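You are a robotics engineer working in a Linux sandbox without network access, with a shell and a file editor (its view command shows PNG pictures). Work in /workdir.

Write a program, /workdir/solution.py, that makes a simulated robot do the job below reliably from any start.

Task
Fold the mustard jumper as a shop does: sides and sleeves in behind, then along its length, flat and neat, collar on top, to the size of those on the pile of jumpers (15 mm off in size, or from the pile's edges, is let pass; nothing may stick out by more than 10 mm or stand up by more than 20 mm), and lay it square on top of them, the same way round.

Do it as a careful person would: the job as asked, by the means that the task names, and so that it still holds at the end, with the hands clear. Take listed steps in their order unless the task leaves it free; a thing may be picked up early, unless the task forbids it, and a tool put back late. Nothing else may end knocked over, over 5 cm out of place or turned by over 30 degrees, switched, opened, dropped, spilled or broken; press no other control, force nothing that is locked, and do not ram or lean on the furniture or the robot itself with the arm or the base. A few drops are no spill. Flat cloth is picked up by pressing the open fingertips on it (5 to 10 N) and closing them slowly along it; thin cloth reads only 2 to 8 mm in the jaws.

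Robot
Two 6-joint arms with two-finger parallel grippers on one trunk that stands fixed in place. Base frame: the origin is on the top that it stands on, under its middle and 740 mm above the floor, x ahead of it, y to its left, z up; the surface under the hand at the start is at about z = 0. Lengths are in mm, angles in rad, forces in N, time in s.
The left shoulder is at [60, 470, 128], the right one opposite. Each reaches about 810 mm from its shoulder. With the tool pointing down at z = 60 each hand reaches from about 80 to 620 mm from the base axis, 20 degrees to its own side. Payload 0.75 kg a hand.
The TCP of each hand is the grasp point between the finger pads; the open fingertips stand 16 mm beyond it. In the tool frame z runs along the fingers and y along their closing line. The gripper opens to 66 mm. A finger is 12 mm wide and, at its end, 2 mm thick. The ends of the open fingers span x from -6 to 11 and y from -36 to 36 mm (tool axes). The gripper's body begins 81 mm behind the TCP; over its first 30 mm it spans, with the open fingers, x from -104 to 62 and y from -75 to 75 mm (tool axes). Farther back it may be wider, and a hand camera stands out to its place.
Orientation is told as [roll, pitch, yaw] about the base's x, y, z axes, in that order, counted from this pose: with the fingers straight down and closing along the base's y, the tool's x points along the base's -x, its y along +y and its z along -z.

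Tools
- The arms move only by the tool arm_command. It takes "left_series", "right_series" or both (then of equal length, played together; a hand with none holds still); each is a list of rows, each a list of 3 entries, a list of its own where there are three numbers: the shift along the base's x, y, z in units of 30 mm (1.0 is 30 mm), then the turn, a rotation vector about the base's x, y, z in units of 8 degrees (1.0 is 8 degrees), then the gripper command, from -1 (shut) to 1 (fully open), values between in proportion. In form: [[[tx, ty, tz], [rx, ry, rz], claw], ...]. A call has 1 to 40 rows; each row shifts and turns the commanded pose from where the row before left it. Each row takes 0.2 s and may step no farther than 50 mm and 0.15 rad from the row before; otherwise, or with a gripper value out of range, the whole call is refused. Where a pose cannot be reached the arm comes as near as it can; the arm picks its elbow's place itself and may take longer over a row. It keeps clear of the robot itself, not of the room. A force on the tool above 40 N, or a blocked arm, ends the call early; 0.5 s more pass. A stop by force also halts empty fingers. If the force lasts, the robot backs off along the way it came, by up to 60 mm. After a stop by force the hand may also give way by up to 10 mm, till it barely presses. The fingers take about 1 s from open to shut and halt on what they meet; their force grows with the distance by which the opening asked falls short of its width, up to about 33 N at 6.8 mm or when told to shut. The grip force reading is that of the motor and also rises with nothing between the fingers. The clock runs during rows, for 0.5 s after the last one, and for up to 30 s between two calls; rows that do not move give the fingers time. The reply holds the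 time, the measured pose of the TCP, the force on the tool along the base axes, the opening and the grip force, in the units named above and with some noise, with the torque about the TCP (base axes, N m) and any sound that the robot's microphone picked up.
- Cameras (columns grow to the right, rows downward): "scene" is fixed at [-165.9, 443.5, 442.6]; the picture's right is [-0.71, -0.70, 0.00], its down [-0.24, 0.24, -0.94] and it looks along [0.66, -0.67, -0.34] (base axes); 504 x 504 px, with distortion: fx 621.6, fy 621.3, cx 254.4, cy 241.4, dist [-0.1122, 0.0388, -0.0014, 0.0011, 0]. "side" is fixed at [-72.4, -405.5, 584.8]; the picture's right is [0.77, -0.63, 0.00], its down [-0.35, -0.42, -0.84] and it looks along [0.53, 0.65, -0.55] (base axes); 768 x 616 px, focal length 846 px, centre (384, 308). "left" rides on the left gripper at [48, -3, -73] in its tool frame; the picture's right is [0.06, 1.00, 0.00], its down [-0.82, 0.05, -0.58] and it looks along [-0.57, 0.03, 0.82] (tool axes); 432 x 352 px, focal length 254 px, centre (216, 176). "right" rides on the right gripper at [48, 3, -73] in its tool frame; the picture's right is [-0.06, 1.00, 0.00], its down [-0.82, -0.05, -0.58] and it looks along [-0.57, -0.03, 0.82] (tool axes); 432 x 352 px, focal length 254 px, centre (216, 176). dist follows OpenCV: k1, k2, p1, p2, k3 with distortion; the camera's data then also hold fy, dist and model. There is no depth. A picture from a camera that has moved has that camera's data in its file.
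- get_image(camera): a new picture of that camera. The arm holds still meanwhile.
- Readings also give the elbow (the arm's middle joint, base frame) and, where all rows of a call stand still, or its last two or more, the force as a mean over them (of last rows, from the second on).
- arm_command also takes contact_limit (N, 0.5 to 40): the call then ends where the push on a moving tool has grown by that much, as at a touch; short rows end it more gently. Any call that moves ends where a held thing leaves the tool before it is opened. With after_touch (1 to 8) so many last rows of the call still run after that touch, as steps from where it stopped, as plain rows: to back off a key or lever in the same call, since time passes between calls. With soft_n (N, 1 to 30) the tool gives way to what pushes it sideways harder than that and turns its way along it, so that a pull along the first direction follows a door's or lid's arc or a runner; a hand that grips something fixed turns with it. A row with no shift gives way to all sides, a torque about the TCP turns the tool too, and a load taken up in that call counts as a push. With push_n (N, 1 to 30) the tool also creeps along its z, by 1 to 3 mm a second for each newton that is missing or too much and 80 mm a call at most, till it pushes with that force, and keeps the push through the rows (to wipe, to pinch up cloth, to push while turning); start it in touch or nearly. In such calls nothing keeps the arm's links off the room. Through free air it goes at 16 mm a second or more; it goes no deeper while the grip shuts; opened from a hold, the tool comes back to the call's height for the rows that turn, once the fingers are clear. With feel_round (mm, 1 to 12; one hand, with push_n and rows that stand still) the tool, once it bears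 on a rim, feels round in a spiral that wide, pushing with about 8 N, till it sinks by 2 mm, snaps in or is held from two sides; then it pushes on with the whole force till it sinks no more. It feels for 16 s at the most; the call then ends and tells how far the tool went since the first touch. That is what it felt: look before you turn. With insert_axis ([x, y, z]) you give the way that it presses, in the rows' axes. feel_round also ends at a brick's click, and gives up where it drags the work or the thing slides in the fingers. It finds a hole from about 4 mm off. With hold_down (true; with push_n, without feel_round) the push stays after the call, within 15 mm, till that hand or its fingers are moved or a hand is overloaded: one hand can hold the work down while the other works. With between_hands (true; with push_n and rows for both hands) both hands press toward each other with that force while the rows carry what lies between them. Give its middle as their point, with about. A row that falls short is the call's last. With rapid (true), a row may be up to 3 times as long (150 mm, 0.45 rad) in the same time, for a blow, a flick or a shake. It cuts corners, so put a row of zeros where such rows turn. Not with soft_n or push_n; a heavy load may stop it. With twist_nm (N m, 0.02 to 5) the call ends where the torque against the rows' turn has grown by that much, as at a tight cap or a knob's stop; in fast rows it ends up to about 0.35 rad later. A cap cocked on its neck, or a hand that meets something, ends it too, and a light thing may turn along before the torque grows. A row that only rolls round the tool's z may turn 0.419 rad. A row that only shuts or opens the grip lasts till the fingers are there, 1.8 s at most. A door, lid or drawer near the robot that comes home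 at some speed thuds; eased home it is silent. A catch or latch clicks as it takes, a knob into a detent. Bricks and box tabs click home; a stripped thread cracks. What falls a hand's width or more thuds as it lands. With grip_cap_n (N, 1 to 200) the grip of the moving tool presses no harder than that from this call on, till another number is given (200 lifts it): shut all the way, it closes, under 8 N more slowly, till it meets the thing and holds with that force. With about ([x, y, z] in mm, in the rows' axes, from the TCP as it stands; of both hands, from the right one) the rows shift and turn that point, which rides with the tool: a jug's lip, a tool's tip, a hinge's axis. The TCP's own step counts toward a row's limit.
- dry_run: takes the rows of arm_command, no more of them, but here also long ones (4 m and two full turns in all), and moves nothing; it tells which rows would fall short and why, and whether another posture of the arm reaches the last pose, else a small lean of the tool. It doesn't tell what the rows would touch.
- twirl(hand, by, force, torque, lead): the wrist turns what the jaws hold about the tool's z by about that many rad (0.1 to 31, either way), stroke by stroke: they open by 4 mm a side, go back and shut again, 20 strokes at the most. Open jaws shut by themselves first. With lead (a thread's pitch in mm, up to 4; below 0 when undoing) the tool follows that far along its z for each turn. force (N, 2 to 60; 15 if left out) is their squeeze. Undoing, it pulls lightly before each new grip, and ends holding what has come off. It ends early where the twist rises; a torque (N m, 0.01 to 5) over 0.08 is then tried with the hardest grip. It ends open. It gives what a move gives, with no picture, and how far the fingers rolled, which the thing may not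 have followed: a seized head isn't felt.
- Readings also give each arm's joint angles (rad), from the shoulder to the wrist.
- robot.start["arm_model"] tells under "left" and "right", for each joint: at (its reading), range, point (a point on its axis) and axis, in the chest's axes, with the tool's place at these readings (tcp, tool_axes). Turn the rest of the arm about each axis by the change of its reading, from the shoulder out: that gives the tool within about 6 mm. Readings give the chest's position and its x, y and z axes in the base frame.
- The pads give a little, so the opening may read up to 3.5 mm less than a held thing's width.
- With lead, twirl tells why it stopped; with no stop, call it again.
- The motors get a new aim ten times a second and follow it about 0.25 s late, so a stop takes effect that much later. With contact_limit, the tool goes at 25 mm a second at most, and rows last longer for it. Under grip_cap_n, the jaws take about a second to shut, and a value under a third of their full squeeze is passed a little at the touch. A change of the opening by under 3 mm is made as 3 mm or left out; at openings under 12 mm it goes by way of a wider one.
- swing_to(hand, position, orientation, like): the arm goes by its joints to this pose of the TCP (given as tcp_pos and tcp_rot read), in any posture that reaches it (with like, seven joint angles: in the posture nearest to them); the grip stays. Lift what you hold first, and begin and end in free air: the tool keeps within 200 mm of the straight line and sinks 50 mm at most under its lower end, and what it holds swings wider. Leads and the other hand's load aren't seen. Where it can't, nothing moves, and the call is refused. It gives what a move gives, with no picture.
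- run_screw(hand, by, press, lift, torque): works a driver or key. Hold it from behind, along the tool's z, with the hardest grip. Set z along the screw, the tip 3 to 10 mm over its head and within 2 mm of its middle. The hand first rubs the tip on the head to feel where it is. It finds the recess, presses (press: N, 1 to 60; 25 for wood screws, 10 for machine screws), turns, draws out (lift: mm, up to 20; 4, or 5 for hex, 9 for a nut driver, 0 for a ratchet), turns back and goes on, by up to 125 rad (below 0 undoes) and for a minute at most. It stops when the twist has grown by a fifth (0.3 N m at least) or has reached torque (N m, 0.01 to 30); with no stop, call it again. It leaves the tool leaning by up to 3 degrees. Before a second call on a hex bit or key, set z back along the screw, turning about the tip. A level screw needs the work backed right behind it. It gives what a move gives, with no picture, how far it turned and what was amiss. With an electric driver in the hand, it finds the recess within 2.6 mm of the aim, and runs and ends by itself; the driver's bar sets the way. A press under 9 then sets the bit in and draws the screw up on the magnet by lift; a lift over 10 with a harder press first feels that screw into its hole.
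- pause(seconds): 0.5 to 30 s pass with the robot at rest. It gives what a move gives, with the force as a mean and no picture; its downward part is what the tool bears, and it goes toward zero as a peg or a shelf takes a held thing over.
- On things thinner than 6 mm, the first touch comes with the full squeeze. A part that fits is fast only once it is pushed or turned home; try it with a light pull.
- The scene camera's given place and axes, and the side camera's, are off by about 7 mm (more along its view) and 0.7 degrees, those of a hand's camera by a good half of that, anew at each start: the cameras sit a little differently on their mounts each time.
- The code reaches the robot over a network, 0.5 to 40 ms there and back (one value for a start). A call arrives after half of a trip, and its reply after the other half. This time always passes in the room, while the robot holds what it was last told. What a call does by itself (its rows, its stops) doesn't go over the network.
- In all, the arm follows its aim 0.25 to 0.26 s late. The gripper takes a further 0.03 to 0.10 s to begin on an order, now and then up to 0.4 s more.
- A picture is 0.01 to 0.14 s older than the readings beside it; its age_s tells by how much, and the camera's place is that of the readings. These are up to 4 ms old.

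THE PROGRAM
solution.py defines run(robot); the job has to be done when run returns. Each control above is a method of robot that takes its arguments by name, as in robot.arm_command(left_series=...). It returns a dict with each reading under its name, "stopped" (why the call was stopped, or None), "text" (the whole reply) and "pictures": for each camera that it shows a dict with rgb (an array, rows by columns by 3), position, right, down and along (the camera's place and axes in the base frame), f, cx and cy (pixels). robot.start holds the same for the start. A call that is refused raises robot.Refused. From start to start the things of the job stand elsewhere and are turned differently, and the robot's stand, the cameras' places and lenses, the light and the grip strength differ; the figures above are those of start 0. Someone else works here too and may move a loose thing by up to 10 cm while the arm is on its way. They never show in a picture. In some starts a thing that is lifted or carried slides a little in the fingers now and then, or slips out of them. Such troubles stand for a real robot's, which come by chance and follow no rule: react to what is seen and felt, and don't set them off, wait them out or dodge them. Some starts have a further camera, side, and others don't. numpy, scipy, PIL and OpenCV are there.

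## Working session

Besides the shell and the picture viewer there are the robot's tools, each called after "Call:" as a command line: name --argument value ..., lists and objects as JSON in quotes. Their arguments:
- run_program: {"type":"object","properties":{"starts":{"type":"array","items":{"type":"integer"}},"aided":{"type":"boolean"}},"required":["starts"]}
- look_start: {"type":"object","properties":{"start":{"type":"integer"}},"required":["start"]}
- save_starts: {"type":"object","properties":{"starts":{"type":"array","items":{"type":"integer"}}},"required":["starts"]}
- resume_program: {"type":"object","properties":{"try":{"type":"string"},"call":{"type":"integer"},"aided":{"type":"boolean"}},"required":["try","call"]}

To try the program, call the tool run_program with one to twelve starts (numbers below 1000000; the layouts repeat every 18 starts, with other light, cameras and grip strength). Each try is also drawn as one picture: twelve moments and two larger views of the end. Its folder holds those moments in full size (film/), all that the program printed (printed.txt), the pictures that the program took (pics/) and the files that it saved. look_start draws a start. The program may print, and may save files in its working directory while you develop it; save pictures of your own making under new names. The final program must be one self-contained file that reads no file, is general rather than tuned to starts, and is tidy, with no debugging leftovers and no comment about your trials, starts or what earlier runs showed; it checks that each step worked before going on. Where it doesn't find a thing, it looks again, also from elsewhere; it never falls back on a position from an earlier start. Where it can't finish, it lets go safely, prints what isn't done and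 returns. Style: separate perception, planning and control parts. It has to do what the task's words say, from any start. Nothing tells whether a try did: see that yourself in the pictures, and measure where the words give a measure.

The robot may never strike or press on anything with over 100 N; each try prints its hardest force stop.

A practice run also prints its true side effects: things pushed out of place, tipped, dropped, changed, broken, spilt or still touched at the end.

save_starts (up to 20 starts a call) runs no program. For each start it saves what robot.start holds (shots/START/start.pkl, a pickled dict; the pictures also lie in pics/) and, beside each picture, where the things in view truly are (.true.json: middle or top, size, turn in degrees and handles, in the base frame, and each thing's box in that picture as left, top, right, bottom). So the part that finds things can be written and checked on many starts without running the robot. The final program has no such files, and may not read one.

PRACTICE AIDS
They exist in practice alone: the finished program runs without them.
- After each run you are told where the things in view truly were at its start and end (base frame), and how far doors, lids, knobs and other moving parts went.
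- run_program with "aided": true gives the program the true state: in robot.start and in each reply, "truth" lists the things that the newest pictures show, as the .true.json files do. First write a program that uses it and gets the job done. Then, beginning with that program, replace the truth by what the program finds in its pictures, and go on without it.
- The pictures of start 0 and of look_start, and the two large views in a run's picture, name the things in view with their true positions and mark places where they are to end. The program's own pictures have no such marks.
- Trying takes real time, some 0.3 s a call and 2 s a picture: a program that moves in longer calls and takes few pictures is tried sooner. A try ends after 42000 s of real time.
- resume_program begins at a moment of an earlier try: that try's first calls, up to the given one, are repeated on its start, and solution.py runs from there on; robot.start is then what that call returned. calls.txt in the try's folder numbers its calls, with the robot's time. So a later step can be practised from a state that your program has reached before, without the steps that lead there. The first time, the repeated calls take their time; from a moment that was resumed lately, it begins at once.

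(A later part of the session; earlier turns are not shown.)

```bash
cd /workdir/dev; cat src/b_perception.py; cat wrap.py; cat exp.py; cat ../solution.py
```

```text
# ---------------------------------------------------------------------------------------------
# Perception
# ---------------------------------------------------------------------------------------------

# The cut of the jumper lying flat: u from the back of the neck to the hem, v to the left.
HALF_CUT = np.array([(1, 0), (-1, 22), (-12, 49), (2, 64), (36, 150), (50, 177), (70, 208),
                     (85, 231), (120, 267), (155, 302), (200, 343), (247, 384), (284, 353),
                     (266, 319), (158, 155), (168, 153), (243, 153), (330, 136), (367, 133)], float)
CUT = Shape(densified(np.vstack([HALF_CUT, (HALF_CUT * [1, -1])[:0:-1]]), 4))
ARMPIT = np.array([158.0, 157.0])
BODY_LENGTH = 367
FLAT_HEIGHT = 2
TIP_WEIGHT = 10                 # a corner counts as this many points of the outline
TIP_CORNERS = np.array([(7.2, -33.5), (-2.4, -33.5), (7.2, 33.5), (-2.4, 33.5)])    # tool axes


def disc(diameter):
    return cv2.getStructuringElement(cv2.MORPH_ELLIPSE, (diameter, diameter))


class View:
    """A hand camera's picture, sorted by colour, and the place that it was taken from."""
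    ZOOM = 2

    def __init__(self, picture, arm):
        self.arm, self.joints = arm, arm.joints
        self.focal = self.ZOOM * np.array([picture["f"], picture.get("fy") or picture["f"]])
        self.centre = self.ZOOM * np.array([picture["cx"], picture["cy"]]) - 0.5
        self.read_position = np.array(picture["position"], float)
        self.read_axes = np.array([picture[key] for key in ("right", "down", "along")]).T
        self.mount, self.tcp = arm.read_axes, arm.read_tcp
        self.correct(arm.errors)
        rgb = cv2.resize(picture["rgb"], None, fx=self.ZOOM, fy=self.ZOOM,
                         interpolation=cv2.INTER_CUBIC)
        if picture.get("dist") is not None:
            lens = np.vstack([np.c_[np.diag(self.focal), self.centre], [0, 0, 1]])
            rgb = cv2.undistort(rgb, lens, np.array(picture["dist"], float))
        hue, saturation, value = cv2.split(cv2.cvtColor(rgb, cv2.COLOR_RGB2HSV))
        yellowish = (hue > 12) & (hue < 34)
        self.hue, self.value = hue.astype(int), value
        self.mustard = yellowish & (saturation > 120) & (value > 60)
        self.coloured = ~yellowish & (saturation > 100) & (value > 35)
        self.table = (saturation < 60) & (value > 100)
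        dark = ((value < 80) & ~self.coloured).astype(np.uint8)
        self.hidden = cv2.dilate(cv2.morphologyEx(dark, cv2.MORPH_OPEN, disc(11)), disc(15)) > 0
        self.hidden[:5] = self.hidden[-5:] = self.hidden[:, :5] = self.hidden[:, -5:] = True

    def correct(self, errors):
        position = self.read_position + self.mount @ errors[9:12]
        axes = rotation(self.mount @ errors[12:]) @ self.read_axes
        self.position, self.axes = self.arm.truly(position, axes, self.joints, errors)
        self.in_tool = (position - self.tcp) @ self.mount, self.mount.T @ axes

    def of_hue(self, hue):
        return self.coloured & (np.abs(wrapped(self.hue - hue, 180)) < 14)

    def rays(self, pixels):
        return np.c_[(pixels - self.centre) / self.focal, np.ones(len(pixels))]

    def cast(self, pixels, z):
        """Where the rays through these pixels come down to this height."""
        rays = self.rays(pixels) @ self.axes.T
        drop = np.maximum(-rays[:, 2:], 0.05)
        return self.position[:2] + rays[:, :2] * (self.position[2] - z) / drop

    def at_fingertips(self, pixels):
        """Where the rays through these pixels pass the fingertips, in tool axes."""
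        position, axes = self.in_tool
        rays = self.rays(pixels) @ axes.T
        return position[:2] + rays[:, :2] * (FINGERTIPS[2] - position[2]) / rays[:, 2:]

    def from_above(self, layer, grid, z):
        """A layer of the picture at the grid's places; zero where it is not in view."""
        ahead = (np.dstack([grid, np.full(grid.shape[:2], z)]) - self.position) @ self.axes
        pixels = self.centre + self.focal * ahead[..., :2] / np.maximum(ahead[..., 2:], 1e-3)
        pixels = np.clip(pixels, -10, 1e4).astype(np.float32)
        return cv2.remap(layer.astype(np.uint8), pixels[..., 0], pixels[..., 1], cv2.INTER_NEAREST)

    def edge(self, mask):
        """The pixels at which the mask's large patches are seen to end."""
        contours = cv2.findContours(mask.astype(np.uint8), cv2.RETR_EXTERNAL,
                                    cv2.CHAIN_APPROX_NONE)[0]
        pixels = np.vstack([c[:, 0] for c in contours if cv2.contourArea(c) > 3000]
                           + [np.zeros((0, 2), int)])
        return pixels[~self.hidden[pixels[:, 1], pixels[:, 0]]][::5].astype(float)


def table_grid(centre, reach, step=1.0):
    steps = np.arange(-reach, reach, step)
    return centre + np.stack(np.meshgrid(steps, steps, indexing="ij"), -1)


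def outline(mask):
    """The rows and columns round the mask's largest patch, unless that is small."""
    mask = cv2.morphologyEx(mask.astype(np.uint8), cv2.MORPH_CLOSE, disc(7))
    contours = cv2.findContours(cv2.morphologyEx(mask, cv2.MORPH_OPEN, disc(5)),
                                cv2.RETR_EXTERNAL, cv2.CHAIN_APPROX_NONE)[0]
    largest = max(contours, key=cv2.contourArea, default=None)
    if largest is None or cv2.contourArea(largest) < 8000:
        return None
    return tuple(largest[:, 0, ::-1].T)


def mustard_shape(views, centre, z, carve=True):
    """The jumper's outline from above, and the share of it that is seen to end there."""
    grid = table_grid(centre, 520)
    cloth = np.any([v.from_above(v.mustard & ~v.hidden, grid, z) for v in views], axis=0)
    clear = np.any([v.from_above(~v.mustard & ~v.hidden, grid, z) for v in views], axis=0)
    cells = outline(cloth & ~clear if carve else cloth)
    if cells is None:
        return None, 0.0
    return Shape(grid[cells]), cv2.dilate(clear.astype(np.uint8), disc(7))[cells].mean()


def refined(shape, views, z):
    """The outline, redrawn where these close views look right down on it."""
    grid = table_grid(shape.centroid, np.abs(shape.points - shape.centroid).max() + 30)
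    cloth = shape.distance(grid) < 0
    for view in views:
        steep = np.linalg.norm(grid - view.position[:2], axis=-1) < 0.6 * view.position[2]
        seen = steep & (view.from_above(~view.hidden, grid, z) > 0)
        cloth[seen] = view.from_above(view.mustard, grid, z)[seen]
    cells = outline(cloth)
    return Shape(grid[cells]) if cells else shape


def landmarks(open_sides):
    """The points of the cut that stay on the outline while these sides are not folded."""
    u, v = CUT.points.T
    ends = (u < 20) | (u > 360)
    body = ends | ((u > 250) & (np.abs(v) < 160))
    return CUT.points[(np.isin(np.sign(v), open_sides) & body) | (ends & (np.abs(v) < 62))]


def overhang(shape, frame, side):
    """How far the outline reaches out from the centre line."""
    return (side * frame.local(shape.points)[:, 1]).max()


def align(shape, marks, guess):
    """The frame near the guess that puts the marks on the outline, and their usual miss."""
    shifts = table_grid(np.zeros(2), 128, 8).reshape(-1, 1, 2)
    choices = []
    for turn in range(-30, 31, 5):
        frame = guess.moved(turn=turn)
        frame = Frame(*(frame.origin + guess.world(marks.mean(0)) - frame.world(marks.mean(0))),
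                      frame.heading)
        misses = np.abs(shape.distance(frame.world(marks[::2]) + shifts))
        cost = np.minimum(misses, 25).mean(axis=1)
        choices.append((cost.min(), *(frame.origin + shifts[cost.argmin(), 0]), frame.heading))
    fit = least_squares(lambda x: shape.distance(Frame(*x).world(marks)), min(choices)[1:],
                        loss="cauchy", f_scale=3, x_scale=[1, 1, 0.3])
    return Frame(*fit.x), np.median(np.abs(fit.fun))


def tip_corners(views):
    """The pixels of the open fingertips' corners: all that stays dark in one camera's views."""
    value = np.max([view.value for view in views], axis=0)
    pixels = np.argwhere(cv2.morphologyEx(np.uint8(value < 115), cv2.MORPH_OPEN, disc(3)))[:, ::-1]
    places = views[0].at_fingertips(pixels)
    corners = []
    for corner, upward in zip(TIP_CORNERS, (1.3, -0.12, 1.3, -0.12)):
        near = np.abs(places - corner).max(axis=1) < 16
        if not near.any():
            raise Setback("a fingertip is not in its camera's view")
        reach = pixels[near] @ unit([-np.sign(corner[1]), -upward])
        corners.append(pixels[near][reach > reach.max() - 0.7].mean(axis=0))
    return np.array(corners)


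def calibrate(arms, views, frame):
    """Both arms' errors and the flat jumper's frame, from its outline and the fingertips."""
    edges = [(view, view.edge(view.mustard)) for view in views]
    edges = [(view, pixels[np.abs(CUT.distance(frame.local(view.cast(pixels, FLAT_HEIGHT)))) < 90])
             for view, pixels in edges]
    edges = [(view, pixels) for view, pixels in edges if len(pixels) > 30]

    def errors_in(x):
        return dict(zip(HANDS, x[3:].reshape(2, -1) * ERROR_SIZES))

    def misses(x):
        errors, place, result = errors_in(x), Frame(*x[:3]), []
        for view, pixels in edges:
            view.correct(errors[view.arm.hand])
            points = view.cast(pixels, FLAT_HEIGHT)
            ranges = np.hypot(np.linalg.norm(points - view.position[:2], axis=1), view.position[2])
            result.append(CUT.distance(place.local(points)) * 250 / ranges)
        return result

    def all_misses(x):
        outline = misses(x)
        tips = [2 * (view.at_fingertips(corners) - TIP_CORNERS).ravel() for view, corners in fingers]
        return np.concatenate(outline + tips * TIP_WEIGHT + [x[3:]])

    own = [[view for view, _ in edges if view.arm is arm] for arm in arms.values()]
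    if min(map(len, own)) < 4:
        raise Setback("the jumper is in too few pictures")
    fingers = [(of_hand[0], tip_corners(of_hand)) for of_hand in own]
    x = np.r_[frame.x, frame.y, frame.heading, np.zeros(2 * len(ERROR_SIZES))]
    for loss, scale in (("soft_l1", 8), ("soft_l1", 1.5), ("cauchy", 1.5)):
        x = least_squares(all_misses, x, loss=loss, f_scale=scale, max_nfev=12).x
    if max(np.median(np.abs(miss)) for miss in misses(x)) > 3:
        raise Setback("the pictures of the jumper do not agree")
    return errors_in(x), Frame(*x[:3])


def fit_box(points_at, guess, free_height=False):
    """The rectangle through an outline; points_at gives the outline for a supposed height."""
    def box_of(x):
        return Box(Frame(*x[:3]), x[3], x[4], x[5] if free_height else guess.height)

    points = points_at(guess.height)
    if len(points) < 60:
        return None
    centre, _, angle = cv2.minAreaRect(points.astype(np.float32))
    frame = Frame(*centre, guess.frame.heading + wrapped(angle - guess.frame.heading, 90))
    x = start = np.r_[frame.x, frame.y, frame.heading, np.ptp(frame.local(points), axis=0) - 10,
                      [guess.height] * free_height]

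    def misses(x):
        box = box_of(x)
        return np.r_[box.distance(points_at(box.height)), 0.2 * (x - start)]

    for scale in (6, 2):
        x = least_squares(misses, x, loss="soft_l1", f_scale=scale).x
    return box_of(x)


def pile_patch(view, z):
    """The middle and the hue of the coloured patch of a pile's size that lies on the table."""
    step = 2.0
    grid = table_grid(view.position[:2], 450, step)
    coloured = view.from_above(view.coloured & ~view.hidden, grid, z)
    coloured = cv2.morphologyEx(coloured, cv2.MORPH_OPEN, disc(7))
    table = view.from_above(view.table & ~view.hidden, grid, z) > 0
    count, labels = cv2.connectedComponents(coloured)
    choices = []
    for label in range(1, count):
        patch = (labels == label).astype(np.uint8)
        ring = cv2.dilate(patch, disc(21)) > cv2.dilate(patch, disc(9))
        if 110 ** 2 < patch.sum() * step ** 2 < 290 ** 2 and table[ring].mean() > 0.55:
            hue = np.bincount(view.from_above(view.hue, grid, z)[patch > 0]).argmax()
            choices.append((table[ring].mean(), *grid[patch > 0].mean(axis=0), hue))
    if not choices:
        return None, None
    _, x, y, hue = max(choices)
    return np.array([x, y]), hue


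def top_box(views, masks, guess):
    """The rectangle of the masked top of the pile; several views also give its height."""
    edges = []
    for view, mask in zip(views, masks):
        mask = cv2.morphologyEx(mask.astype(np.uint8), cv2.MORPH_OPEN, disc(5))
        pixels = view.edge(mask)
        near = np.linalg.norm(view.cast(pixels, guess.height) - guess.frame.origin, axis=1) < 170
        edges.append((view, pixels[near]))
    return fit_box(lambda z: np.vstack([view.cast(pixels, z) for view, pixels in edges]), guess,
                   free_height=len(views) > 1)


def collar_turn(view, box):
    """The turn that puts the collar at the near end of the box, found by its ribs and seams."""
    detail = cv2.absdiff(cv2.GaussianBlur(view.value, (0, 0), 2),
                         cv2.GaussianBlur(view.value, (0, 0), 6))
    detail[cv2.dilate(view.hidden.astype(np.uint8), disc(25)) > 0] = 0
    patch = table_grid(np.array([-box.length / 2 + 45, 0]), 28)
    marks = {turn: view.from_above(detail, box.frame.moved(turn=turn).world(patch),
                                   box.height + 10).mean() for turn in (0, 90, 180, -90)}
    return max(marks, key=lambda turn: marks[turn] * (1.5 if turn == 0 else 1))


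def mismatch(view, mask, shape, z, around):
    """The share of the mask near this place that clearly contradicts the shape."""
    grid = table_grid(around, 110, 2)
    steep = np.linalg.norm(grid - view.position[:2], axis=-1) < 1.3 * view.position[2]
    distance = shape.distance(grid)
    telling = steep & (np.abs(distance) > 14) & (view.from_above(~view.hidden, grid, z) > 0)
    wrong = (view.from_above(mask, grid, z) > 0) != (distance < 0)
    return wrong[telling].mean() if telling.any() else 0.0


"""Development wrapper: logging, snapshots and checkpoints round fold.Job."""
import os,sys,time,pickle,traceback,shutil,numpy as np
import fold as F
np.set_printoptions(linewidth=220,suppress=True,precision=1)
S=dict(n=0,calls=0,t=0,truth=None,snap=True,step='')
def log(*a): print(*a,file=S['log'],flush=True)
def fr(f): return f'({f.x:.0f},{f.y:.0f},{f.heading:.1f})'
def bx(b): return f'{fr(b.frame)} {b.length:.0f}x{b.width:.0f} h{b.height:.0f}'
class Proxy:
    def __init__(s,robot): s.r=robot; s.start=robot.start; s.Refused=robot.Refused
    def arm_command(s,**k):
        S['calls']+=1; r=s.r.arm_command(**k); S['t']=r['t']
        for l in r['text'].split('\n'):
            if l and not l.startswith(('t:','left_','right_','chest','left joints','right joints','stopped in','stops so far','truth')): log('   TEXT',l[:200])
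        return r
    def get_image(s,camera):
        S['calls']+=1; r=s.r.get_image(camera=camera); S['truth']=r.get('truth'); S['pic']=r['pictures'][camera]; return r
def dump(tag,**d):
    if S['snap']: pickle.dump(dict(d,truth=S['truth']),open(f"{S['n']:03d}_{tag}.pkl",'wb')); S['n']+=1
def snap(robot,tag,cams=('side',)):
    if not S['snap']: return
    for c in cams:
        if c not in S['cams']: c='scene'
        robot.get_image(camera=c); dump(f'{tag}_{c}',pic=S['pic'])
def truth():
    o=[]
    for t in S['truth'] or []:
        if 'must' in t['name']: o.append(f"M neck{np.int_(t['neck']).tolist()} c{np.int_(t['centre']).tolist()} top{t['top_z']:.0f}")
        elif 'folded' in t['name']: o.append(f"{t['name'][7]}({t['centre'][0]:.0f},{t['centre'][1]:.0f},{t['yaw']-90:.0f})")
    return ' T:'+' '.join(o) if o else ''
def after(obj,name,fn):
    old=getattr(obj,name)
    def new(*a,**k):
        r=old(*a,**k); fn(r,*a,**k); return r
    setattr(obj,name,new)
def state(H,hs): return ' '.join(f"|{h[0]} {np.int_(a.tips).tolist()} e{np.round(a.tips-H.aim[h][:3]).astype(int).tolist()} F{a.support:.0f} g{a.gap:.1f}" for h in hs for a in [H.arms[h]])
def patch():
    if S.get('patched'): return
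    S['patched']=1
    def looked(v,H,hand):
        p=dict(S['pic']); p.update(position=v.position,right=v.axes[:,0],down=v.axes[:,1],along=v.axes[:,2]); S['last']=S.get('last',[])[-1:]+[p]
        dump(f"{S['step']}_{hand}",pic=p,raw=S['pic'],arm=pickle.dumps(v.arm))
    after(F.Hands,'look',looked)
    after(F.Hands,'press',lambda r,H,g,*a:log('  press',state(H,g)))
    after(F.Hands,'holding',lambda r,H,hs:log('  hold',state(H,hs)))
    after(F.Hands,'shove',lambda r,H,h,w:log('  shoved',w[1].round().tolist(),w[-2].round().tolist()))
    def moved(r,H,ways,step=45,**k):
        if step in(16,18): log('   slid',state(H,ways))
        if step==25 and S['step'] in S.get('snaplaid',()) and H.opening[next(iter(ways))]==0: snap(H.robot,S['step']+'_laid')
    after(F.Hands,'move',moved)
    after(F,'mismatch',lambda r,*a:log(f'  mismatch {r:.3f}') if r>.01 else 0)
    after(F,'calibrate',lambda r,*a:log('  cal',fr(r[1]),*[f"{np.degrees(e[:9])} {e[9:12]}" for e in r[0].values()],truth()))
    after(F,'mustard_shape',lambda r,*a,**k:(log(f'  seen {r[1]:.2f}') if r[1]<.95 else 0))
    after(F,'align',lambda r,*a:log(f'  align {fr(r[0])} miss {r[1]:.1f}',truth()))
    after(F,'top_box',lambda r,*a:log('  top',r and bx(r),truth()))
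    after(F.Job,'survey',lambda r,J,c,hw,st,z:dump(f"{S['step']}_map",pics=S['last'],shape=r.points,z=z))
    def spans(J,us,vs,f):
        def t(fn,x):
            try: return np.round(fn(f,x)).astype(int).tolist()
            except F.Setback: return [0,0]
        log('  across',*[t(J.shape.across,u) for u in us],'along',*[t(J.shape.along,v) for v in vs])
    def lj(r,J):
        if J.shape is not S.get('shape') and len(J.open_sides)<2: log('  frame',fr(J.frame),truth() if not J.open_sides else ''); spans(J,(45,80,130,200,280,345),(-50,0,50),J.frame)
        S['shape']=J.shape
    after(F.Job,'look_at_jumper',lj)
    def lp(r,J):
        if J.shape is not S.get('shape'): log('  packet',bx(J.packet),truth()); spans(J,(-65,0,60),(-70,-48,0,48,70),J.frame)
        S['shape']=J.shape
    after(F.Job,'look_at_packet',lp)
    old=F.Setback.__init__
    def init(s,*a): old(s,*a); log('  SETBACK',*a)
    F.Setback.__init__=init
def variant(): return int(os.getcwd().split('start')[-1].split('_')[0])
NAMES='cal pile sleeveL sleeveR side1 side2 length turn fetch lay square return clear'.split()
def run(robot,ck=None,until=None,snaps=True,hook=None):
    S['log']=open('log.txt','a'); S['snap']=snaps; patch(); T=time.time(); P=Proxy(robot); S['calls']=0
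    if snaps: shutil.copy(F.__file__,'fold_copy.txt')
    if ck:
        J,keep=pickle.load(open(ck,'rb')); S.update(keep); J.hands.robot=P; first=NAMES.index(ck.split('ck_')[-1][:-3])
    else: J=F.Job(P); first=0; S['cams']=list(robot.start['pictures'])
    steps=J.steps()+[('return',J.return_pile),('clear',J.clear_hands)]
    try:
        for name,(text,step) in list(zip(NAMES,steps))[first:]:
            if name==until: break
            if J.flaws and J.flaws[-1].startswith('could not') and name not in('return','clear') or name=='return' and not J.home: continue
            S['step']=name; log(f"== {name} call {S['calls']} t {S['t']:.0f} real {time.time()-T:.0f}")
            if snaps:
                J.hands.robot=None; pickle.dump((J,{k:S[k] for k in('n','calls','cams')}),open(f'ck_{name}.pk','wb')); J.hands.robot=P
            if hook: hook(J,name)
            J.attempt(text,step)
            if name not in('cal','pile','fetch'): snap(P,name+'_end')
        if until and snaps:
            log(f"== {until} call {S['calls']}"); J.hands.robot=None; pickle.dump((J,{k:S[k] for k in('n','calls','cams')}),open(f'ck_{until}.pk','wb')); J.hands.robot=P
    except Exception: log(traceback.format_exc())
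    log('END',J.flaws,f"t {S['t']:.0f} real {time.time()-T:.0f}",truth())
    return J
"""Hooks for experiments."""
import numpy as np, fold as F, wrap
def install(**k):
    for a,b in k.items(): assert hasattr(F,a),a; setattr(F,a,b)
def extra():
    def f(r,H,g,*a):
        wrap.snap(H.robot,wrap.S['step']+'_pat')
    wrap.after(F.Hands,'pat',f)
    wrap.after(F.Hands,'level',lambda r,H,hs:wrap.log('  level',wrap.state(H,hs)))
import sys; sys.path.insert(0,'/workdir/dev')
import wrap, exp, fold
N=dict(FOLD_OVERHANG=38); L=dict(SLEEVE_SLACK=34)
VAR={72:N,81:N,74:L,77:L,80:L,85:L}
def run(robot):
    exp.install(**VAR.get(wrap.variant(),{})); exp.extra(); wrap.run(robot)
```

```bash
cd /workdir/dev; cat mock.py; cat lean.py; cat score.py; cat summ.py; cat sheet.py; ls /workdir; ls /workdir/runs 2>/dev/null | tail -20; nproc
```

```text
import sys,os,pickle,numpy as np,cv2
sys.path.insert(0,'/workdir/dev')
import fold as F, wrap
from scipy.spatial.distance import cdist
from scipy.spatial.transform import Rotation as Rot
LAY=pickle.load(open('/workdir/dev/layouts.pk','rb'))
BODY=np.array([(x,y,z) for x in(-30,15,62) for y in(-75,-37,0,37,75) for z in(-81,-111)]+[(x,y,z) for x in(-104,-70) for y in(-20,20) for z in(-81,-111,-150)]+[(60,0,-73)]+[(0,y*k,z) for k in(1,-1) for y,z in((36,16),(50,-20),(65,-55))],float)
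class Refused(Exception): pass
class Mock:
    Refused=Refused
    def __init__(s,n):
        s.start=pickle.load(open(f'/workdir/shots/{n}/start.pkl','rb')); L=LAY[n]; s.arm={h:F.Arm(s.start,h) for h in F.HANDS}
        s.q={h:a.joints for h,a in s.arm.items()}; s.cmd={h:(a.read_tcp,a.read_axes) for h,a in s.arm.items()}; s.pose=dict(s.cmd); s.gap=dict.fromkeys(F.HANDS,66.); s.F=dict.fromkeys(F.HANDS,0.); s.t=0
        g=F.table_grid(np.array([180,0.]),400,3).reshape(-1,2); s.P=F.Frame(*L['neck'],L['yaw']).world(g[F.CUT.distance(g)<-1.5]); s.z=2; g=g[F.CUT.distance(g)<-1.5]; s.sl=np.abs(g[:,1])>156
        p=L['pile'].get('blue') or L['pile'].get('green') or ([400,560],-10); s.pile=F.Frame(*p[0],p[1]); s.home=s.pile; s.pick={}; s.worst={}
    def note(s,k,v,*info):
        k=(wrap.S['step'],k)
        if v>s.worst.get(k,(0,))[0]: s.worst[k]=(round(v),*info)
    def tips(s,h): return s.pose[h][0]+s.pose[h][1]@F.FINGERTIPS
    def surface(s,p):
        on=np.abs(s.pile.local(p[:2])).max()<80; c=np.linalg.norm(s.P-p[:2],axis=1).min()<20
        return 77*on+(3 if not on else 20)*c
    def arm_command(s,**k):
        n=len(next(iter(k.values()))); assert n<=40; s.t+=.2*n+.5
        for i in range(n):
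            old={h:s.tips(h) for h in F.HANDS}; oldR={h:s.pose[h][1] for h in F.HANDS}; pts={}; opened=[]
            for h,a in s.arm.items():
                if h+'_series' in k:
                    d,w,g=k[h+'_series'][i]; d=np.array(d)*30; w=np.radians(8)*np.array(w); assert np.linalg.norm(d)<=50 and np.linalg.norm(w)<=.15 and -1<=g<=1
                    s.cmd[h]=t,R=s.cmd[h][0]+d,F.rotation(w)@s.cmd[h][1]; p=t+R@F.FINGERTIPS; z=s.surface(p); s.F[h]=max(0,z-p[2])*1.5; p[2]=max(z,p[2])
                    t2,R2,q=a.command_for(p,R,s.q[h]); s.note('jump',np.abs(q-s.q[h]).max()*100-55,h,p.round()); s.q[h]=q; s.pose[h]=t2,R2
                    s.note('reach',np.linalg.norm(t2+R2@F.FINGERTIPS-p)+200*np.linalg.norm(F.turn_between(R,R2))-2,h,p.round(),q.round(1))
                    if p[2]<30: s.note('tilt',np.degrees(np.arccos(-R[2,2]))-45,h,p.round())
                    if g<-.99 and h not in s.pick and s.surface(p)>0 and s.F[h]>0: s.pick[h]=p[:2]
                    s.gap[h]=max((g+1)*33,4*(h in s.pick))
                    if g>-.9 and h in s.pick: opened.append(h)
                t,R,P,A=a.chain(s.q[h]); B=t+BODY@R.T; C=np.vstack([np.linspace(P[2],P[4],8),np.linspace(P[4],t-R[:,2]*110,4)]); pts[h]=np.vstack([B,C]),np.r_[np.zeros(len(B)),[32]*len(C)]
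                s.note('table',8-B[:-6,2].min(),h,t.round()); Q,r=pts[h]
                s.note('pole',(62+r-np.hypot(Q[:,0],Q[:,1])).max(),h,t.round())
                top=77+45*(s.z>50); L=np.abs(s.pile.local(B[:-6,:2])).max(1); s.note('pile',np.minimum(100-15*(wrap.S['step']=='return')-L,top+8-B[:-6,2]).max(),h,t.round())
            s.note('clash',25-(cdist(pts['left'][0],pts['right'][0])-pts['left'][1][:,None]-pts['right'][1]).min(),s.tips('left').round(),s.tips('right').round())
            if opened:
                A=np.array([s.pick.pop(h) for h in opened]); B=np.array([s.tips(h) for h in opened]); Z=B[:,2].mean(); B=B[:,:2]
                if Z>70:
                    fa=F.Frame(*A.mean(0),F.bearing(A[0]-A[1])-90); fb=F.Frame(*B.mean(0),F.bearing(B[0]-B[1])-90); s.P=fb.world(fa.local(s.P)*[-1,1]+[14,0]); s.z=92
                else:
                    d=F.unit((A-B).sum(0)); M=(A+B)/2; nn=d if len(A)==1 else F.unit((M[0]-M[1])[::-1]*[1,-1]); nn=nn*np.sign(nn@d); m=M.mean(0)-nn*(14 if len(A)>1 else 7); e=(s.P-m)@nn*(s.sl if len(A)==1 else 1)
                    s.P=s.P-2*np.maximum(e,0)[:,None]*nn
            on=[h for h in F.HANDS if s.F[h]>1 and s.gap[h]>60]
            if len(on)==2:
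                fa=F.Frame(*(old['left']+old['right'])[:2]/2,F.bearing(old['left']-old['right'])); a,b=s.tips('left'),s.tips('right'); s.P=F.Frame(*(a+b)[:2]/2,F.bearing(a-b)).world(fa.local(s.P))
            p=s.tips('left'); dy=F.wrapped(F.bearing(s.pose['left'][1][:,1])-F.bearing(oldR['left'][:,1])); new=None
            if on==['left'] and p[2]>70: new=F.Frame(*(s.pile.origin+(p-old['left'])[:2]),s.pile.heading+dy)
            elif p[2]<25 and np.abs(s.pile.local(p[:2])).max()<105:
                l=s.pile.local(old['left'][:2]); l=l*min(1,106/np.abs(l).max()); f=F.Frame(*p[:2],s.pile.heading+dy); new=f.moved(*-l)
            if new:
                if s.z>50: s.P=new.world(s.pile.local(s.P))
                s.pile=new; c=new.world([[92,92],[92,-92],[-92,92],[-92,-92]]); s.note('plate',115-np.linalg.norm(F.densified(c[[0,1,3,2]],10)-[60,470],axis=1).min())
        r=dict(stopped=None,text='',t=s.t)
        for h in F.HANDS:
            q=np.zeros(7); q[F.MOVING_JOINTS]=s.q[h]
            r.update({h+'_tcp_pos':s.pose[h][0],h+'_tcp_rot':Rot.from_matrix(s.pose[h][1]@F.FINGERS_DOWN).as_euler('xyz'),h+'_joint angles':q,h+'_finger_gap':s.gap[h],h+'_force':[0,0,s.F[h]]})
        return r
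    def get_image(s,camera):
        if camera not in F.HANDS: return dict(pictures={camera:dict(rgb=np.zeros((9,9,3),np.uint8))})
        t,R=s.pose[camera]; k=F.SIDE[camera]; A=R@Rot.from_matrix(np.array([[.06*k,1,0],[-.82,.05*k,-.58],[-.57,.03*k,.82]]).T).as_matrix(); c=t+R@[48,-3*k,-73]
        u,v=np.meshgrid(np.arange(432)+.5-216,np.arange(352)+.5-176); D=np.dstack([u/254,v/254,u*0+1])@A.T
        at=lambda z:c[:2]+D[...,:2]*(c[2]-z)/np.maximum(-D[...,2:],1e-3)
        im=np.full((352,432,3),(170,125,118),np.uint8); X=at(0); im[(X[...,0]<660)&(np.abs(X[...,1])<750)]=210
        M=np.zeros((1200,2000),np.uint8); I=np.round(s.P+[200,1000]).astype(int); M[I[:,0],I[:,1]]=1; M=cv2.erode(cv2.dilate(M,F.disc(7)),F.disc(3)); X=(at(s.z)+[200,1000]).astype(np.float32)
        cloth=cv2.remap(M,X[...,1],X[...,0],0)>0; im[cloth]=(200,160,40)
        im[F.Box(s.pile,175,168,0).distance(at(64))<0]=(40,70,125)
        im[np.abs(np.linalg.norm(s.pile.local(at(74))-[-50,0],axis=-1)-25)<3]=(30,50,90)
        if s.z>50: im[cloth]=(200,160,40)
        cv2.fillPoly(im,[np.array([(126,126),(0,157),(0,351),(45,351),(128,151)]),np.array([(296,137),(292,162),(350,351),(431,351),(431,187)])],(8,8,8))
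        return dict(pictures={camera:dict(rgb=im,position=c,right=A[:,0],down=A[:,1],along=A[:,2],f=254.,cx=216.,cy=176.)})
if __name__=='__main__':
    if os.environ.get('EXP'): import exp; exp.install(**eval(f"dict({os.environ['EXP']})"))
    for n in map(int,sys.argv[1:]):
        os.makedirs(f'/tmp/mock/start{n}',exist_ok=True); os.chdir(f'/tmp/mock/start{n}'); open('log.txt','w'); m=Mock(n); J=wrap.run(m,snaps=bool(os.environ.get('SNAP')))
        L=open('log.txt').read()
        print(n,LAY[n]['neck'],wrap.fr(m.home),'->',wrap.fr(m.pile),L.strip().split('\n')[-1],'calls',wrap.S['calls'],'drags',L.count('g66.0 |')//2,'reseen',len([l for l in L.split('\n') if 'seen 0' in l and float(l.split()[1])<=.9]),*{l.strip() for l in L.split('\n') if 'SETBACK' in l and 'outline is not' not in l or 'Error' in l})
        for k,v in m.worst.items(): print('    ',*k,*v)
import pickle,numpy as np,fold as F
from scipy.spatial.transform import Rotation as R
st=pickle.load(open('/workdir/shots/0/start.pkl','rb')); A={h:F.Arm(st,h) for h in F.HANDS}
def leans(h,way):
    o=[]
    for w in way:
        _,r,p=R.from_matrix(A[h].leaned(w)@F.FINGERS_DOWN).as_euler('ZXY',True); o.append(f'{-p:.0f}/{r:.0f}')
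    return ' '.join(o)
def tr(load,park,hd):
    pk=F.Frame(*park,hd-10); sh=F.Shape(pk.world(F.densified(np.array([[-85,-90],[85,-90],[85,90],[-85,90.]]),1)))
    return F.transfer(sh,F.Box(pk,170,180,0),F.Box(F.Frame(*load,hd),182,176,0),77).ways
if __name__=='__main__':
  for load,park in(((338,172),(295,-150)),((300,165),(280,-150))):
    for hd in(5,-10,-22):
        w=tr(load,park,hd); print(load,hd)
        for h in F.HANDS: print('  ',h[0],leans(h,w[h]))
"""score.py RUN [first] -> extents of the laid jumper in the top slab's frame, and /tmp/s.png"""
import sys,glob,pickle,re,numpy as np,cv2,fold as F
def view(f):
    d=pickle.load(open(f,'rb')); return F.View(d['raw'],pickle.loads(d['arm'])),d
ims=[]; first=len(sys.argv)>2
for run in sorted(sum((glob.glob(f'/workdir/runs/{r}'+('' if 'start' in r else '_start*')) for r in sys.argv[1].split(',')),[]),key=lambda x:int(x.split('start')[-1])):
    L=open(run+'/log.txt').read(); fs=sorted(glob.glob(run+'/*_square_left.pkl'))
    if len(fs)<2: print(run.split('start')[-1],'-'); continue
    fs=fs[:2] if first else fs[-2:]; vs=[view(f) for f in fs]; T=vs[1][1]['truth'] or []
    line=re.findall(r'  top \((.*?)\) \S+ h(\d+)(.*)',L.split('== lay')[1].split('== square')[0])[-1]; f=F.Frame(*map(float,line[0].split(',')))
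    b0=re.findall(r' b\((.*?)\)',line[2]); b=[t for t in T if 'blue' in t['name']]; m=[t for t in T if 'must' in t['name']]
    if b0 and b: b0=F.Frame(*map(float,b0[0].split(','))); f=F.Frame(*(f.origin+np.array(b[0]['centre'][:2])-b0.origin),f.heading+b[0]['yaw']-90-b0.heading)
    z=int(line[1])+22; G=f.world(F.table_grid(np.zeros(2),125,.5)[::-1,::-1])
    seen=[v.from_above(v.mustard|v.hidden,G,z)>0 for v,_ in vs]; any_=[v.from_above(v.mustard,G,z)>0 for v,_ in vs]
    M=cv2.morphologyEx((np.all(seen,0)&np.any(any_,0)).astype(np.uint8),cv2.MORPH_OPEN,F.disc(5)); I=np.argwhere(M); P=124.5-I/2
    c=cv2.findContours(M,cv2.RETR_EXTERNAL,cv2.CHAIN_APPROX_NONE)[0]; C=124.5-max(c,key=len)[:,0,::-1]/2
    med=lambda k,s:np.median(s*C[(s*C[:,k]>55)&(np.abs(C[:,1-k])<65),k])
    ext=[-P[:,0].min(),P[:,0].max(),-P[:,1].min(),P[:,1].max()]; md=[med(0,-1),med(0,1),med(1,-1),med(1,1)]
    extra=f"top{m[0]['top_z']-77:.0f} neck{np.int_(F.Frame(*b[0]['centre'][:2],b[0]['yaw']-90).local(m[0]['neck'][:2])).tolist()} z{m[0]['neck'][2]:.0f}" if m and b else ''
    print(run.split('start')[-1],'near/far/right/left median',np.int_(md).tolist(),'max',np.int_(ext).tolist(),f'size {md[0]+md[1]:.0f}x{md[2]+md[3]:.0f}',extra)
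    v,d=vs[1]; rgb=cv2.resize(d['raw']['rgb'],None,fx=2,fy=2,interpolation=cv2.INTER_CUBIC); im=np.dstack([v.from_above(rgb[...,k],G,z) for k in range(3)]).copy()
    for h,col in((92,(255,255,255)),(102,(255,0,0)),(77,(0,0,255))):
        a,bb=int(249-2*h),int(249+2*h); cv2.rectangle(im,(a,a),(bb,bb),col,1)
    im=cv2.resize(im,(350,350),interpolation=cv2.INTER_AREA); cv2.putText(im,run.split('start')[-1],(4,18),0,.6,(255,0,255),2); ims.append(im)
while len(ims)%6: ims.append(ims[0]*0)
cv2.imwrite('/tmp/s.png',np.vstack([np.hstack(ims[i:i+6]) for i in range(0,len(ims),6)])[:,:,::-1])
import sys,glob,re
for run in sorted(glob.glob(f'/workdir/runs/{sys.argv[1]}_start*'),key=lambda x:int(x.split('start')[-1])):
    L=open(run+'/log.txt').read(); o=[]
    for part in L.split('== ')[1:]:
        n=part.split()[0]; t=re.findall(r'top(\d+)',part); g=[re.findall(r' g([\d.]+)',l) for l in part.split('\n') if l.startswith('  hold')]
        sb=re.findall(r'SETBACK (.*)',part); pk=re.findall(r'packet \S+ (\S+)',part); tp=re.findall(r'  top \S+ (\S+)',part)
        if n in('cal','pile','fetch','lay0','return','clear') and not sb: continue
        o.append(n[:3]+n[-1]+(':'+(t[0]+'>' if n=='square' else '')+t[-1] if t else '')+(' g'+'/'.join(g[0]) if g else '')+(' '+pk[-1] if pk and n=='length' else '')+(' '+tp[-1] if tp and n=='square' else '')+''.join(f' [{x[:26]}]' for x in dict.fromkeys(sb)))
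    print(run.split('start')[-1],' '.join(o),*(re.findall(r'END (\[[^\]]+\])',L)+re.findall(r'\w*Error.*',L)))
"""sheet.py RUNS PATTERNS COLS WIDTH -> /tmp/s.png"""
import sys,glob,pickle,cv2,numpy as np,os
from util import project
runs=[]
for r in sys.argv[1].split(','): runs+=sorted(glob.glob(r if r[0]=='/' else f'/workdir/runs/{r}'+('' if 'start' in r else '_*')),key=lambda x:int(x.split('start')[-1]))
pat=sys.argv[2]; cols=int(sys.argv[3]); W=int(sys.argv[4])//cols; H=int(W*float(os.environ.get('A',.85))); ims=[]
def top(pics,lo,hi,z):
    X,Y=np.meshgrid(np.arange(hi[0],lo[0],-1.),np.arange(hi[1],lo[1],-1.),indexing='ij'); col=np.zeros(X.shape+(3,),np.uint8); best=np.full(X.shape,1e9)
    for p in pics:
        uv=np.nan_to_num(project(p,np.stack([X,Y,X*0+z],-1)),nan=-10).astype(np.float32)-.5; c=cv2.remap(p['rgb'],uv[...,0],uv[...,1],cv2.INTER_CUBIC)
        d=np.hypot(X-p['position'][0],Y-p['position'][1])+1000*(cv2.dilate((c.max(2)<45).astype(np.uint8),np.ones((9,9)))>0); k=d<best; best[k]=d[k]; col[k]=c[k]
    col[((X.round()%50==0)&(Y.round()%6==0))|((Y.round()%50==0)&(X.round()%6==0))]=0
    return col
for run in runs:
  fs=[]
  for p in pat.split(','):
    p,_,k=p.partition('@'); g=sorted(glob.glob(f'{run}/*_{p}.pkl')); fs+=g if not k else g[int(k):][:1] or [None]
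  for f in fs:
    if f is None: ims.append(np.zeros((H,W,3),np.uint8)); continue
    d=pickle.load(open(f,'rb'))
    if 'pics' in d:
        C=d['shape']; lo,hi=C.min(0)-20,C.max(0)+20; im=top(d['pics'],lo,hi,d['z']); I=(hi-C[::4]).astype(int); im[I[:,0],I[:,1]]=(0,0,255)
    else:
        im=d['pic']['rgb']
        if not os.environ.get('FULL'):
            h=cv2.cvtColor(im,cv2.COLOR_RGB2HSV); m=((h[...,0]>16)&(h[...,0]<32)&(h[...,1]>150)&(h[...,2]>70)).astype(np.uint8)
            n,l,st,_=cv2.connectedComponentsWithStats(m); k=[i for i in range(1,n) if st[i,4]>.25*st[1:,4].max()]
            if k: x,y,w,hh=cv2.boundingRect(np.isin(l,k).astype(np.uint8)); im=im[max(0,y-25):y+hh+30,max(0,x-25):x+w+25]
    k=min(W/im.shape[1],H/im.shape[0]); im=cv2.resize(im,None,fx=k,fy=k,interpolation=cv2.INTER_AREA if k<1 else cv2.INTER_CUBIC)
    c=np.zeros((H,W,3),np.uint8); c[:im.shape[0],:im.shape[1]]=im[:H,:W]
    cv2.putText(c,run.split('start')[-1]+' '+os.path.basename(f)[:-4],(2,H-4),0,.42,(255,0,255),1); ims.append(c)
while len(ims)%cols: ims.append(np.zeros((H,W,3),np.uint8))
cv2.imwrite('/tmp/s.png',np.vstack([np.hstack(ims[i:i+cols]) for i in range(0,len(ims),cols)])[:,:,::-1])
dev
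pics
runs
shots
solution.py
start0
024_start42
024_start45
024_start51
024_start6
024_start60
024_start63
024_start69
024_start9
025_start72
025_start74
025_start76
025_start77
025_start79
025_start80
025_start81
025_start82
025_start84
025_start85
025_start86
025_start88
2
```

```bash
cd /workdir/dev; python3 score.py 025; cp /tmp/s.png /tmp/score025.png; python3 lean.py; ls /workdir/runs/025_start82 | head -120 | tr '\n' ' '
```

```text
72 near/far/right/left median [92, 80, 92, 94] max [100, 83, 96, 95] size 173x186 top41 neck[-98, -3] z66
74 near/far/right/left median [84, 98, 91, 98] max [96, 100, 101, 102] size 183x189 top37 neck[-88, 15] z78
76 near/far/right/left median [94, 90, 92, 97] max [102, 94, 97, 99] size 184x190 top37 neck[-98, -2] z68
77 near/far/right/left median [79, 103, 93, 96] max [90, 110, 95, 99] size 183x190 top40 neck[-81, 6] z78
79 near/far/right/left median [92, 96, 90, 99] max [101, 98, 91, 104] size 188x190 top38 neck[-93, -5] z75
80 near/far/right/left median [89, 95, 80, 90] max [100, 97, 91, 91] size 185x171 top37 neck[-96, 11] z74
81 near/far/right/left median [85, 85, 93, 100] max [92, 86, 99, 104] size 170x194 top38 neck[-101, 7] z63
82 near/far/right/left median [86, 91, 84, 95] max [95, 94, 92, 96] size 177x180 top44 neck[-97, 31] z72
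84 near/far/right/left median [89, 95, 93, 87] max [100, 99, 95, 91] size 184x181 top35 neck[-90, -4] z78
85 near/far/right/left median [93, 95, 86, 83] max [103, 101, 88, 84] size 188x170 top43 neck[-95, 8] z76
86 near/far/right/left median [86, 97, 92, 90] max [96, 100, 95, 93] size 183x183 top36 neck[-86, 4] z78
88 near/far/right/left median [94, 85, 88, 99] max [100, 86, 92, 101] size 179x188 top43 neck[-99, -2] z67
(338, 172) 5
   l 30/0 30/0 30/0 30/0 30/0 35/0 43/1 30/0 30/0 30/0 30/-6 30/-14 30/-20 30/-26 30/-30
   r 30/0 30/0 30/0 30/0 30/0 30/0 30/0 35/-1 30/0 31/0 39/5 49/13 55/17 61/23 65/28
(338, 172) -10
   l 30/0 30/0 30/0 30/0 38/1 45/3 55/4 30/-0 30/-0 30/-0 30/-6 30/-14 30/-20 30/-26 30/-30
   r 30/0 30/0 30/0 30/0 30/0 30/0 30/0 41/0 33/0 33/0 36/6 39/14 41/20 43/26 44/29
(338, 172) -22
   l 30/-0 30/-0 30/-0 34/2 49/6 60/9 82/5 30/0 30/0 30/0 30/-6 30/-14 30/-20 30/-26 30/-30
   r 30/0 30/0 30/0 30/0 30/0 30/0 30/0 48/0 41/0 38/0 36/6 34/14 33/20 32/26 32/30
(300, 165) 5
   l 30/0 30/0 30/0 30/0 30/0 33/0 41/1 30/0 30/0 30/0 30/-6 30/-14 30/-20 30/-26 30/-30
   r 30/0 30/0 30/0 30/0 30/0 30/0 30/0 32/0 30/0 30/0 33/6 41/14 46/18 51/25 54/28
(300, 165) -10
   l 30/0 30/0 30/0 30/0 35/1 43/2 52/3 30/-0 30/-0 30/-0 30/-6 30/-14 30/-20 30/-26 30/-30
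   r 30/0 30/0 30/0 30/0 30/0 30/0 30/0 38/0 30/0 30/0 31/6 32/14 34/20 35/26 36/30
(300, 165) -22
   l 30/-0 30/-0 30/-0 33/0 45/5 56/7 72/7 30/0 30/0 30/0 30/-6 30/-14 30/-20 30/-26 30/-30
   r 30/0 30/0 30/0 30/0 30/0 30/0 30/0 45/1 38/0 34/0 32/6 30/14 30/20 30/26 30/30
000_cal_left.pkl 001_cal_right.pkl 002_cal_left.pkl 003_cal_right.pkl 004_cal_left.pkl 005_cal_right.pkl 006_cal_left.pkl 007_cal_right.pkl 008_cal_left.pkl 009_cal_right.pkl 010_cal_left.pkl 011_cal_right.pkl 012_cal_left.pkl 013_cal_right.pkl 014_pile_left.pkl 015_pile_left.pkl 016_pile_left.pkl 017_sleeveL_left.pkl 018_sleeveL_right.pkl 019_sleeveL_map.pkl 020_sleeveL_left.pkl 021_sleeveL_left.pkl 022_sleeveL_right.pkl 023_sleeveL_map.pkl 024_sleeveL_end_side.pkl 025_sleeveR_right.pkl 026_sleeveR_left.pkl 027_sleeveR_right.pkl 028_sleeveR_map.pkl 029_sleeveR_end_side.pkl 030_side1_left.pkl 031_side1_right.pkl 032_side1_left.pkl 033_side1_right.pkl 034_side1_map.pkl 035_side1_right.pkl 036_side1_left.pkl 037_side1_left.pkl 038_side1_right.pkl 039_side1_map.pkl 040_side1_end_side.pkl 041_side2_left.pkl 042_side2_right.pkl 043_side2_left.pkl 044_side2_right.pkl 045_side2_map.pkl 046_side2_left.pkl 047_side2_right.pkl 048_side2_left.pkl 049_side2_right.pkl 050_side2_map.pkl 051_side2_end_side.pkl 052_length_left.pkl 053_length_right.pkl 054_length_left.pkl 055_length_right.pkl 056_length_map.pkl 057_length_end_side.pkl 058_turn_left.pkl 059_turn_right.pkl 060_turn_left.pkl 061_turn_right.pkl 062_turn_map.pkl 063_turn_left.pkl 064_turn_right.pkl 065_turn_left.pkl 066_turn_right.pkl 067_turn_map.pkl 068_turn_end_side.pkl 069_fetch_left.pkl 070_fetch_left.pkl 071_fetch_left.pkl 072_lay_left.pkl 073_lay_left.pkl 074_lay_right.pkl 075_lay_map.pkl 076_lay_left.pkl 077_lay_right.pkl 078_lay_end_side.pkl 079_square_pat_side.pkl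 080_square_pat_side.pkl 081_square_left.pkl 082_square_left.pkl 083_square_left.pkl 084_square_left.pkl 085_square_left.pkl 086_square_left.pkl 087_square_end_side.pkl 088_return_left.pkl 089_return_left.pkl 090_return_end_side.pkl 091_clear_end_side.pkl calls.txt ck_cal.pk ck_clear.pk ck_fetch.pk ck_lay.pk ck_length.pk ck_pile.pk ck_return.pk ck_side1.pk ck_side2.pk ck_sleeveL.pk ck_sleeveR.pk ck_square.pk ck_turn.pk film film.png fold_copy.txt log.txt pics printed.txt solution.py 
```

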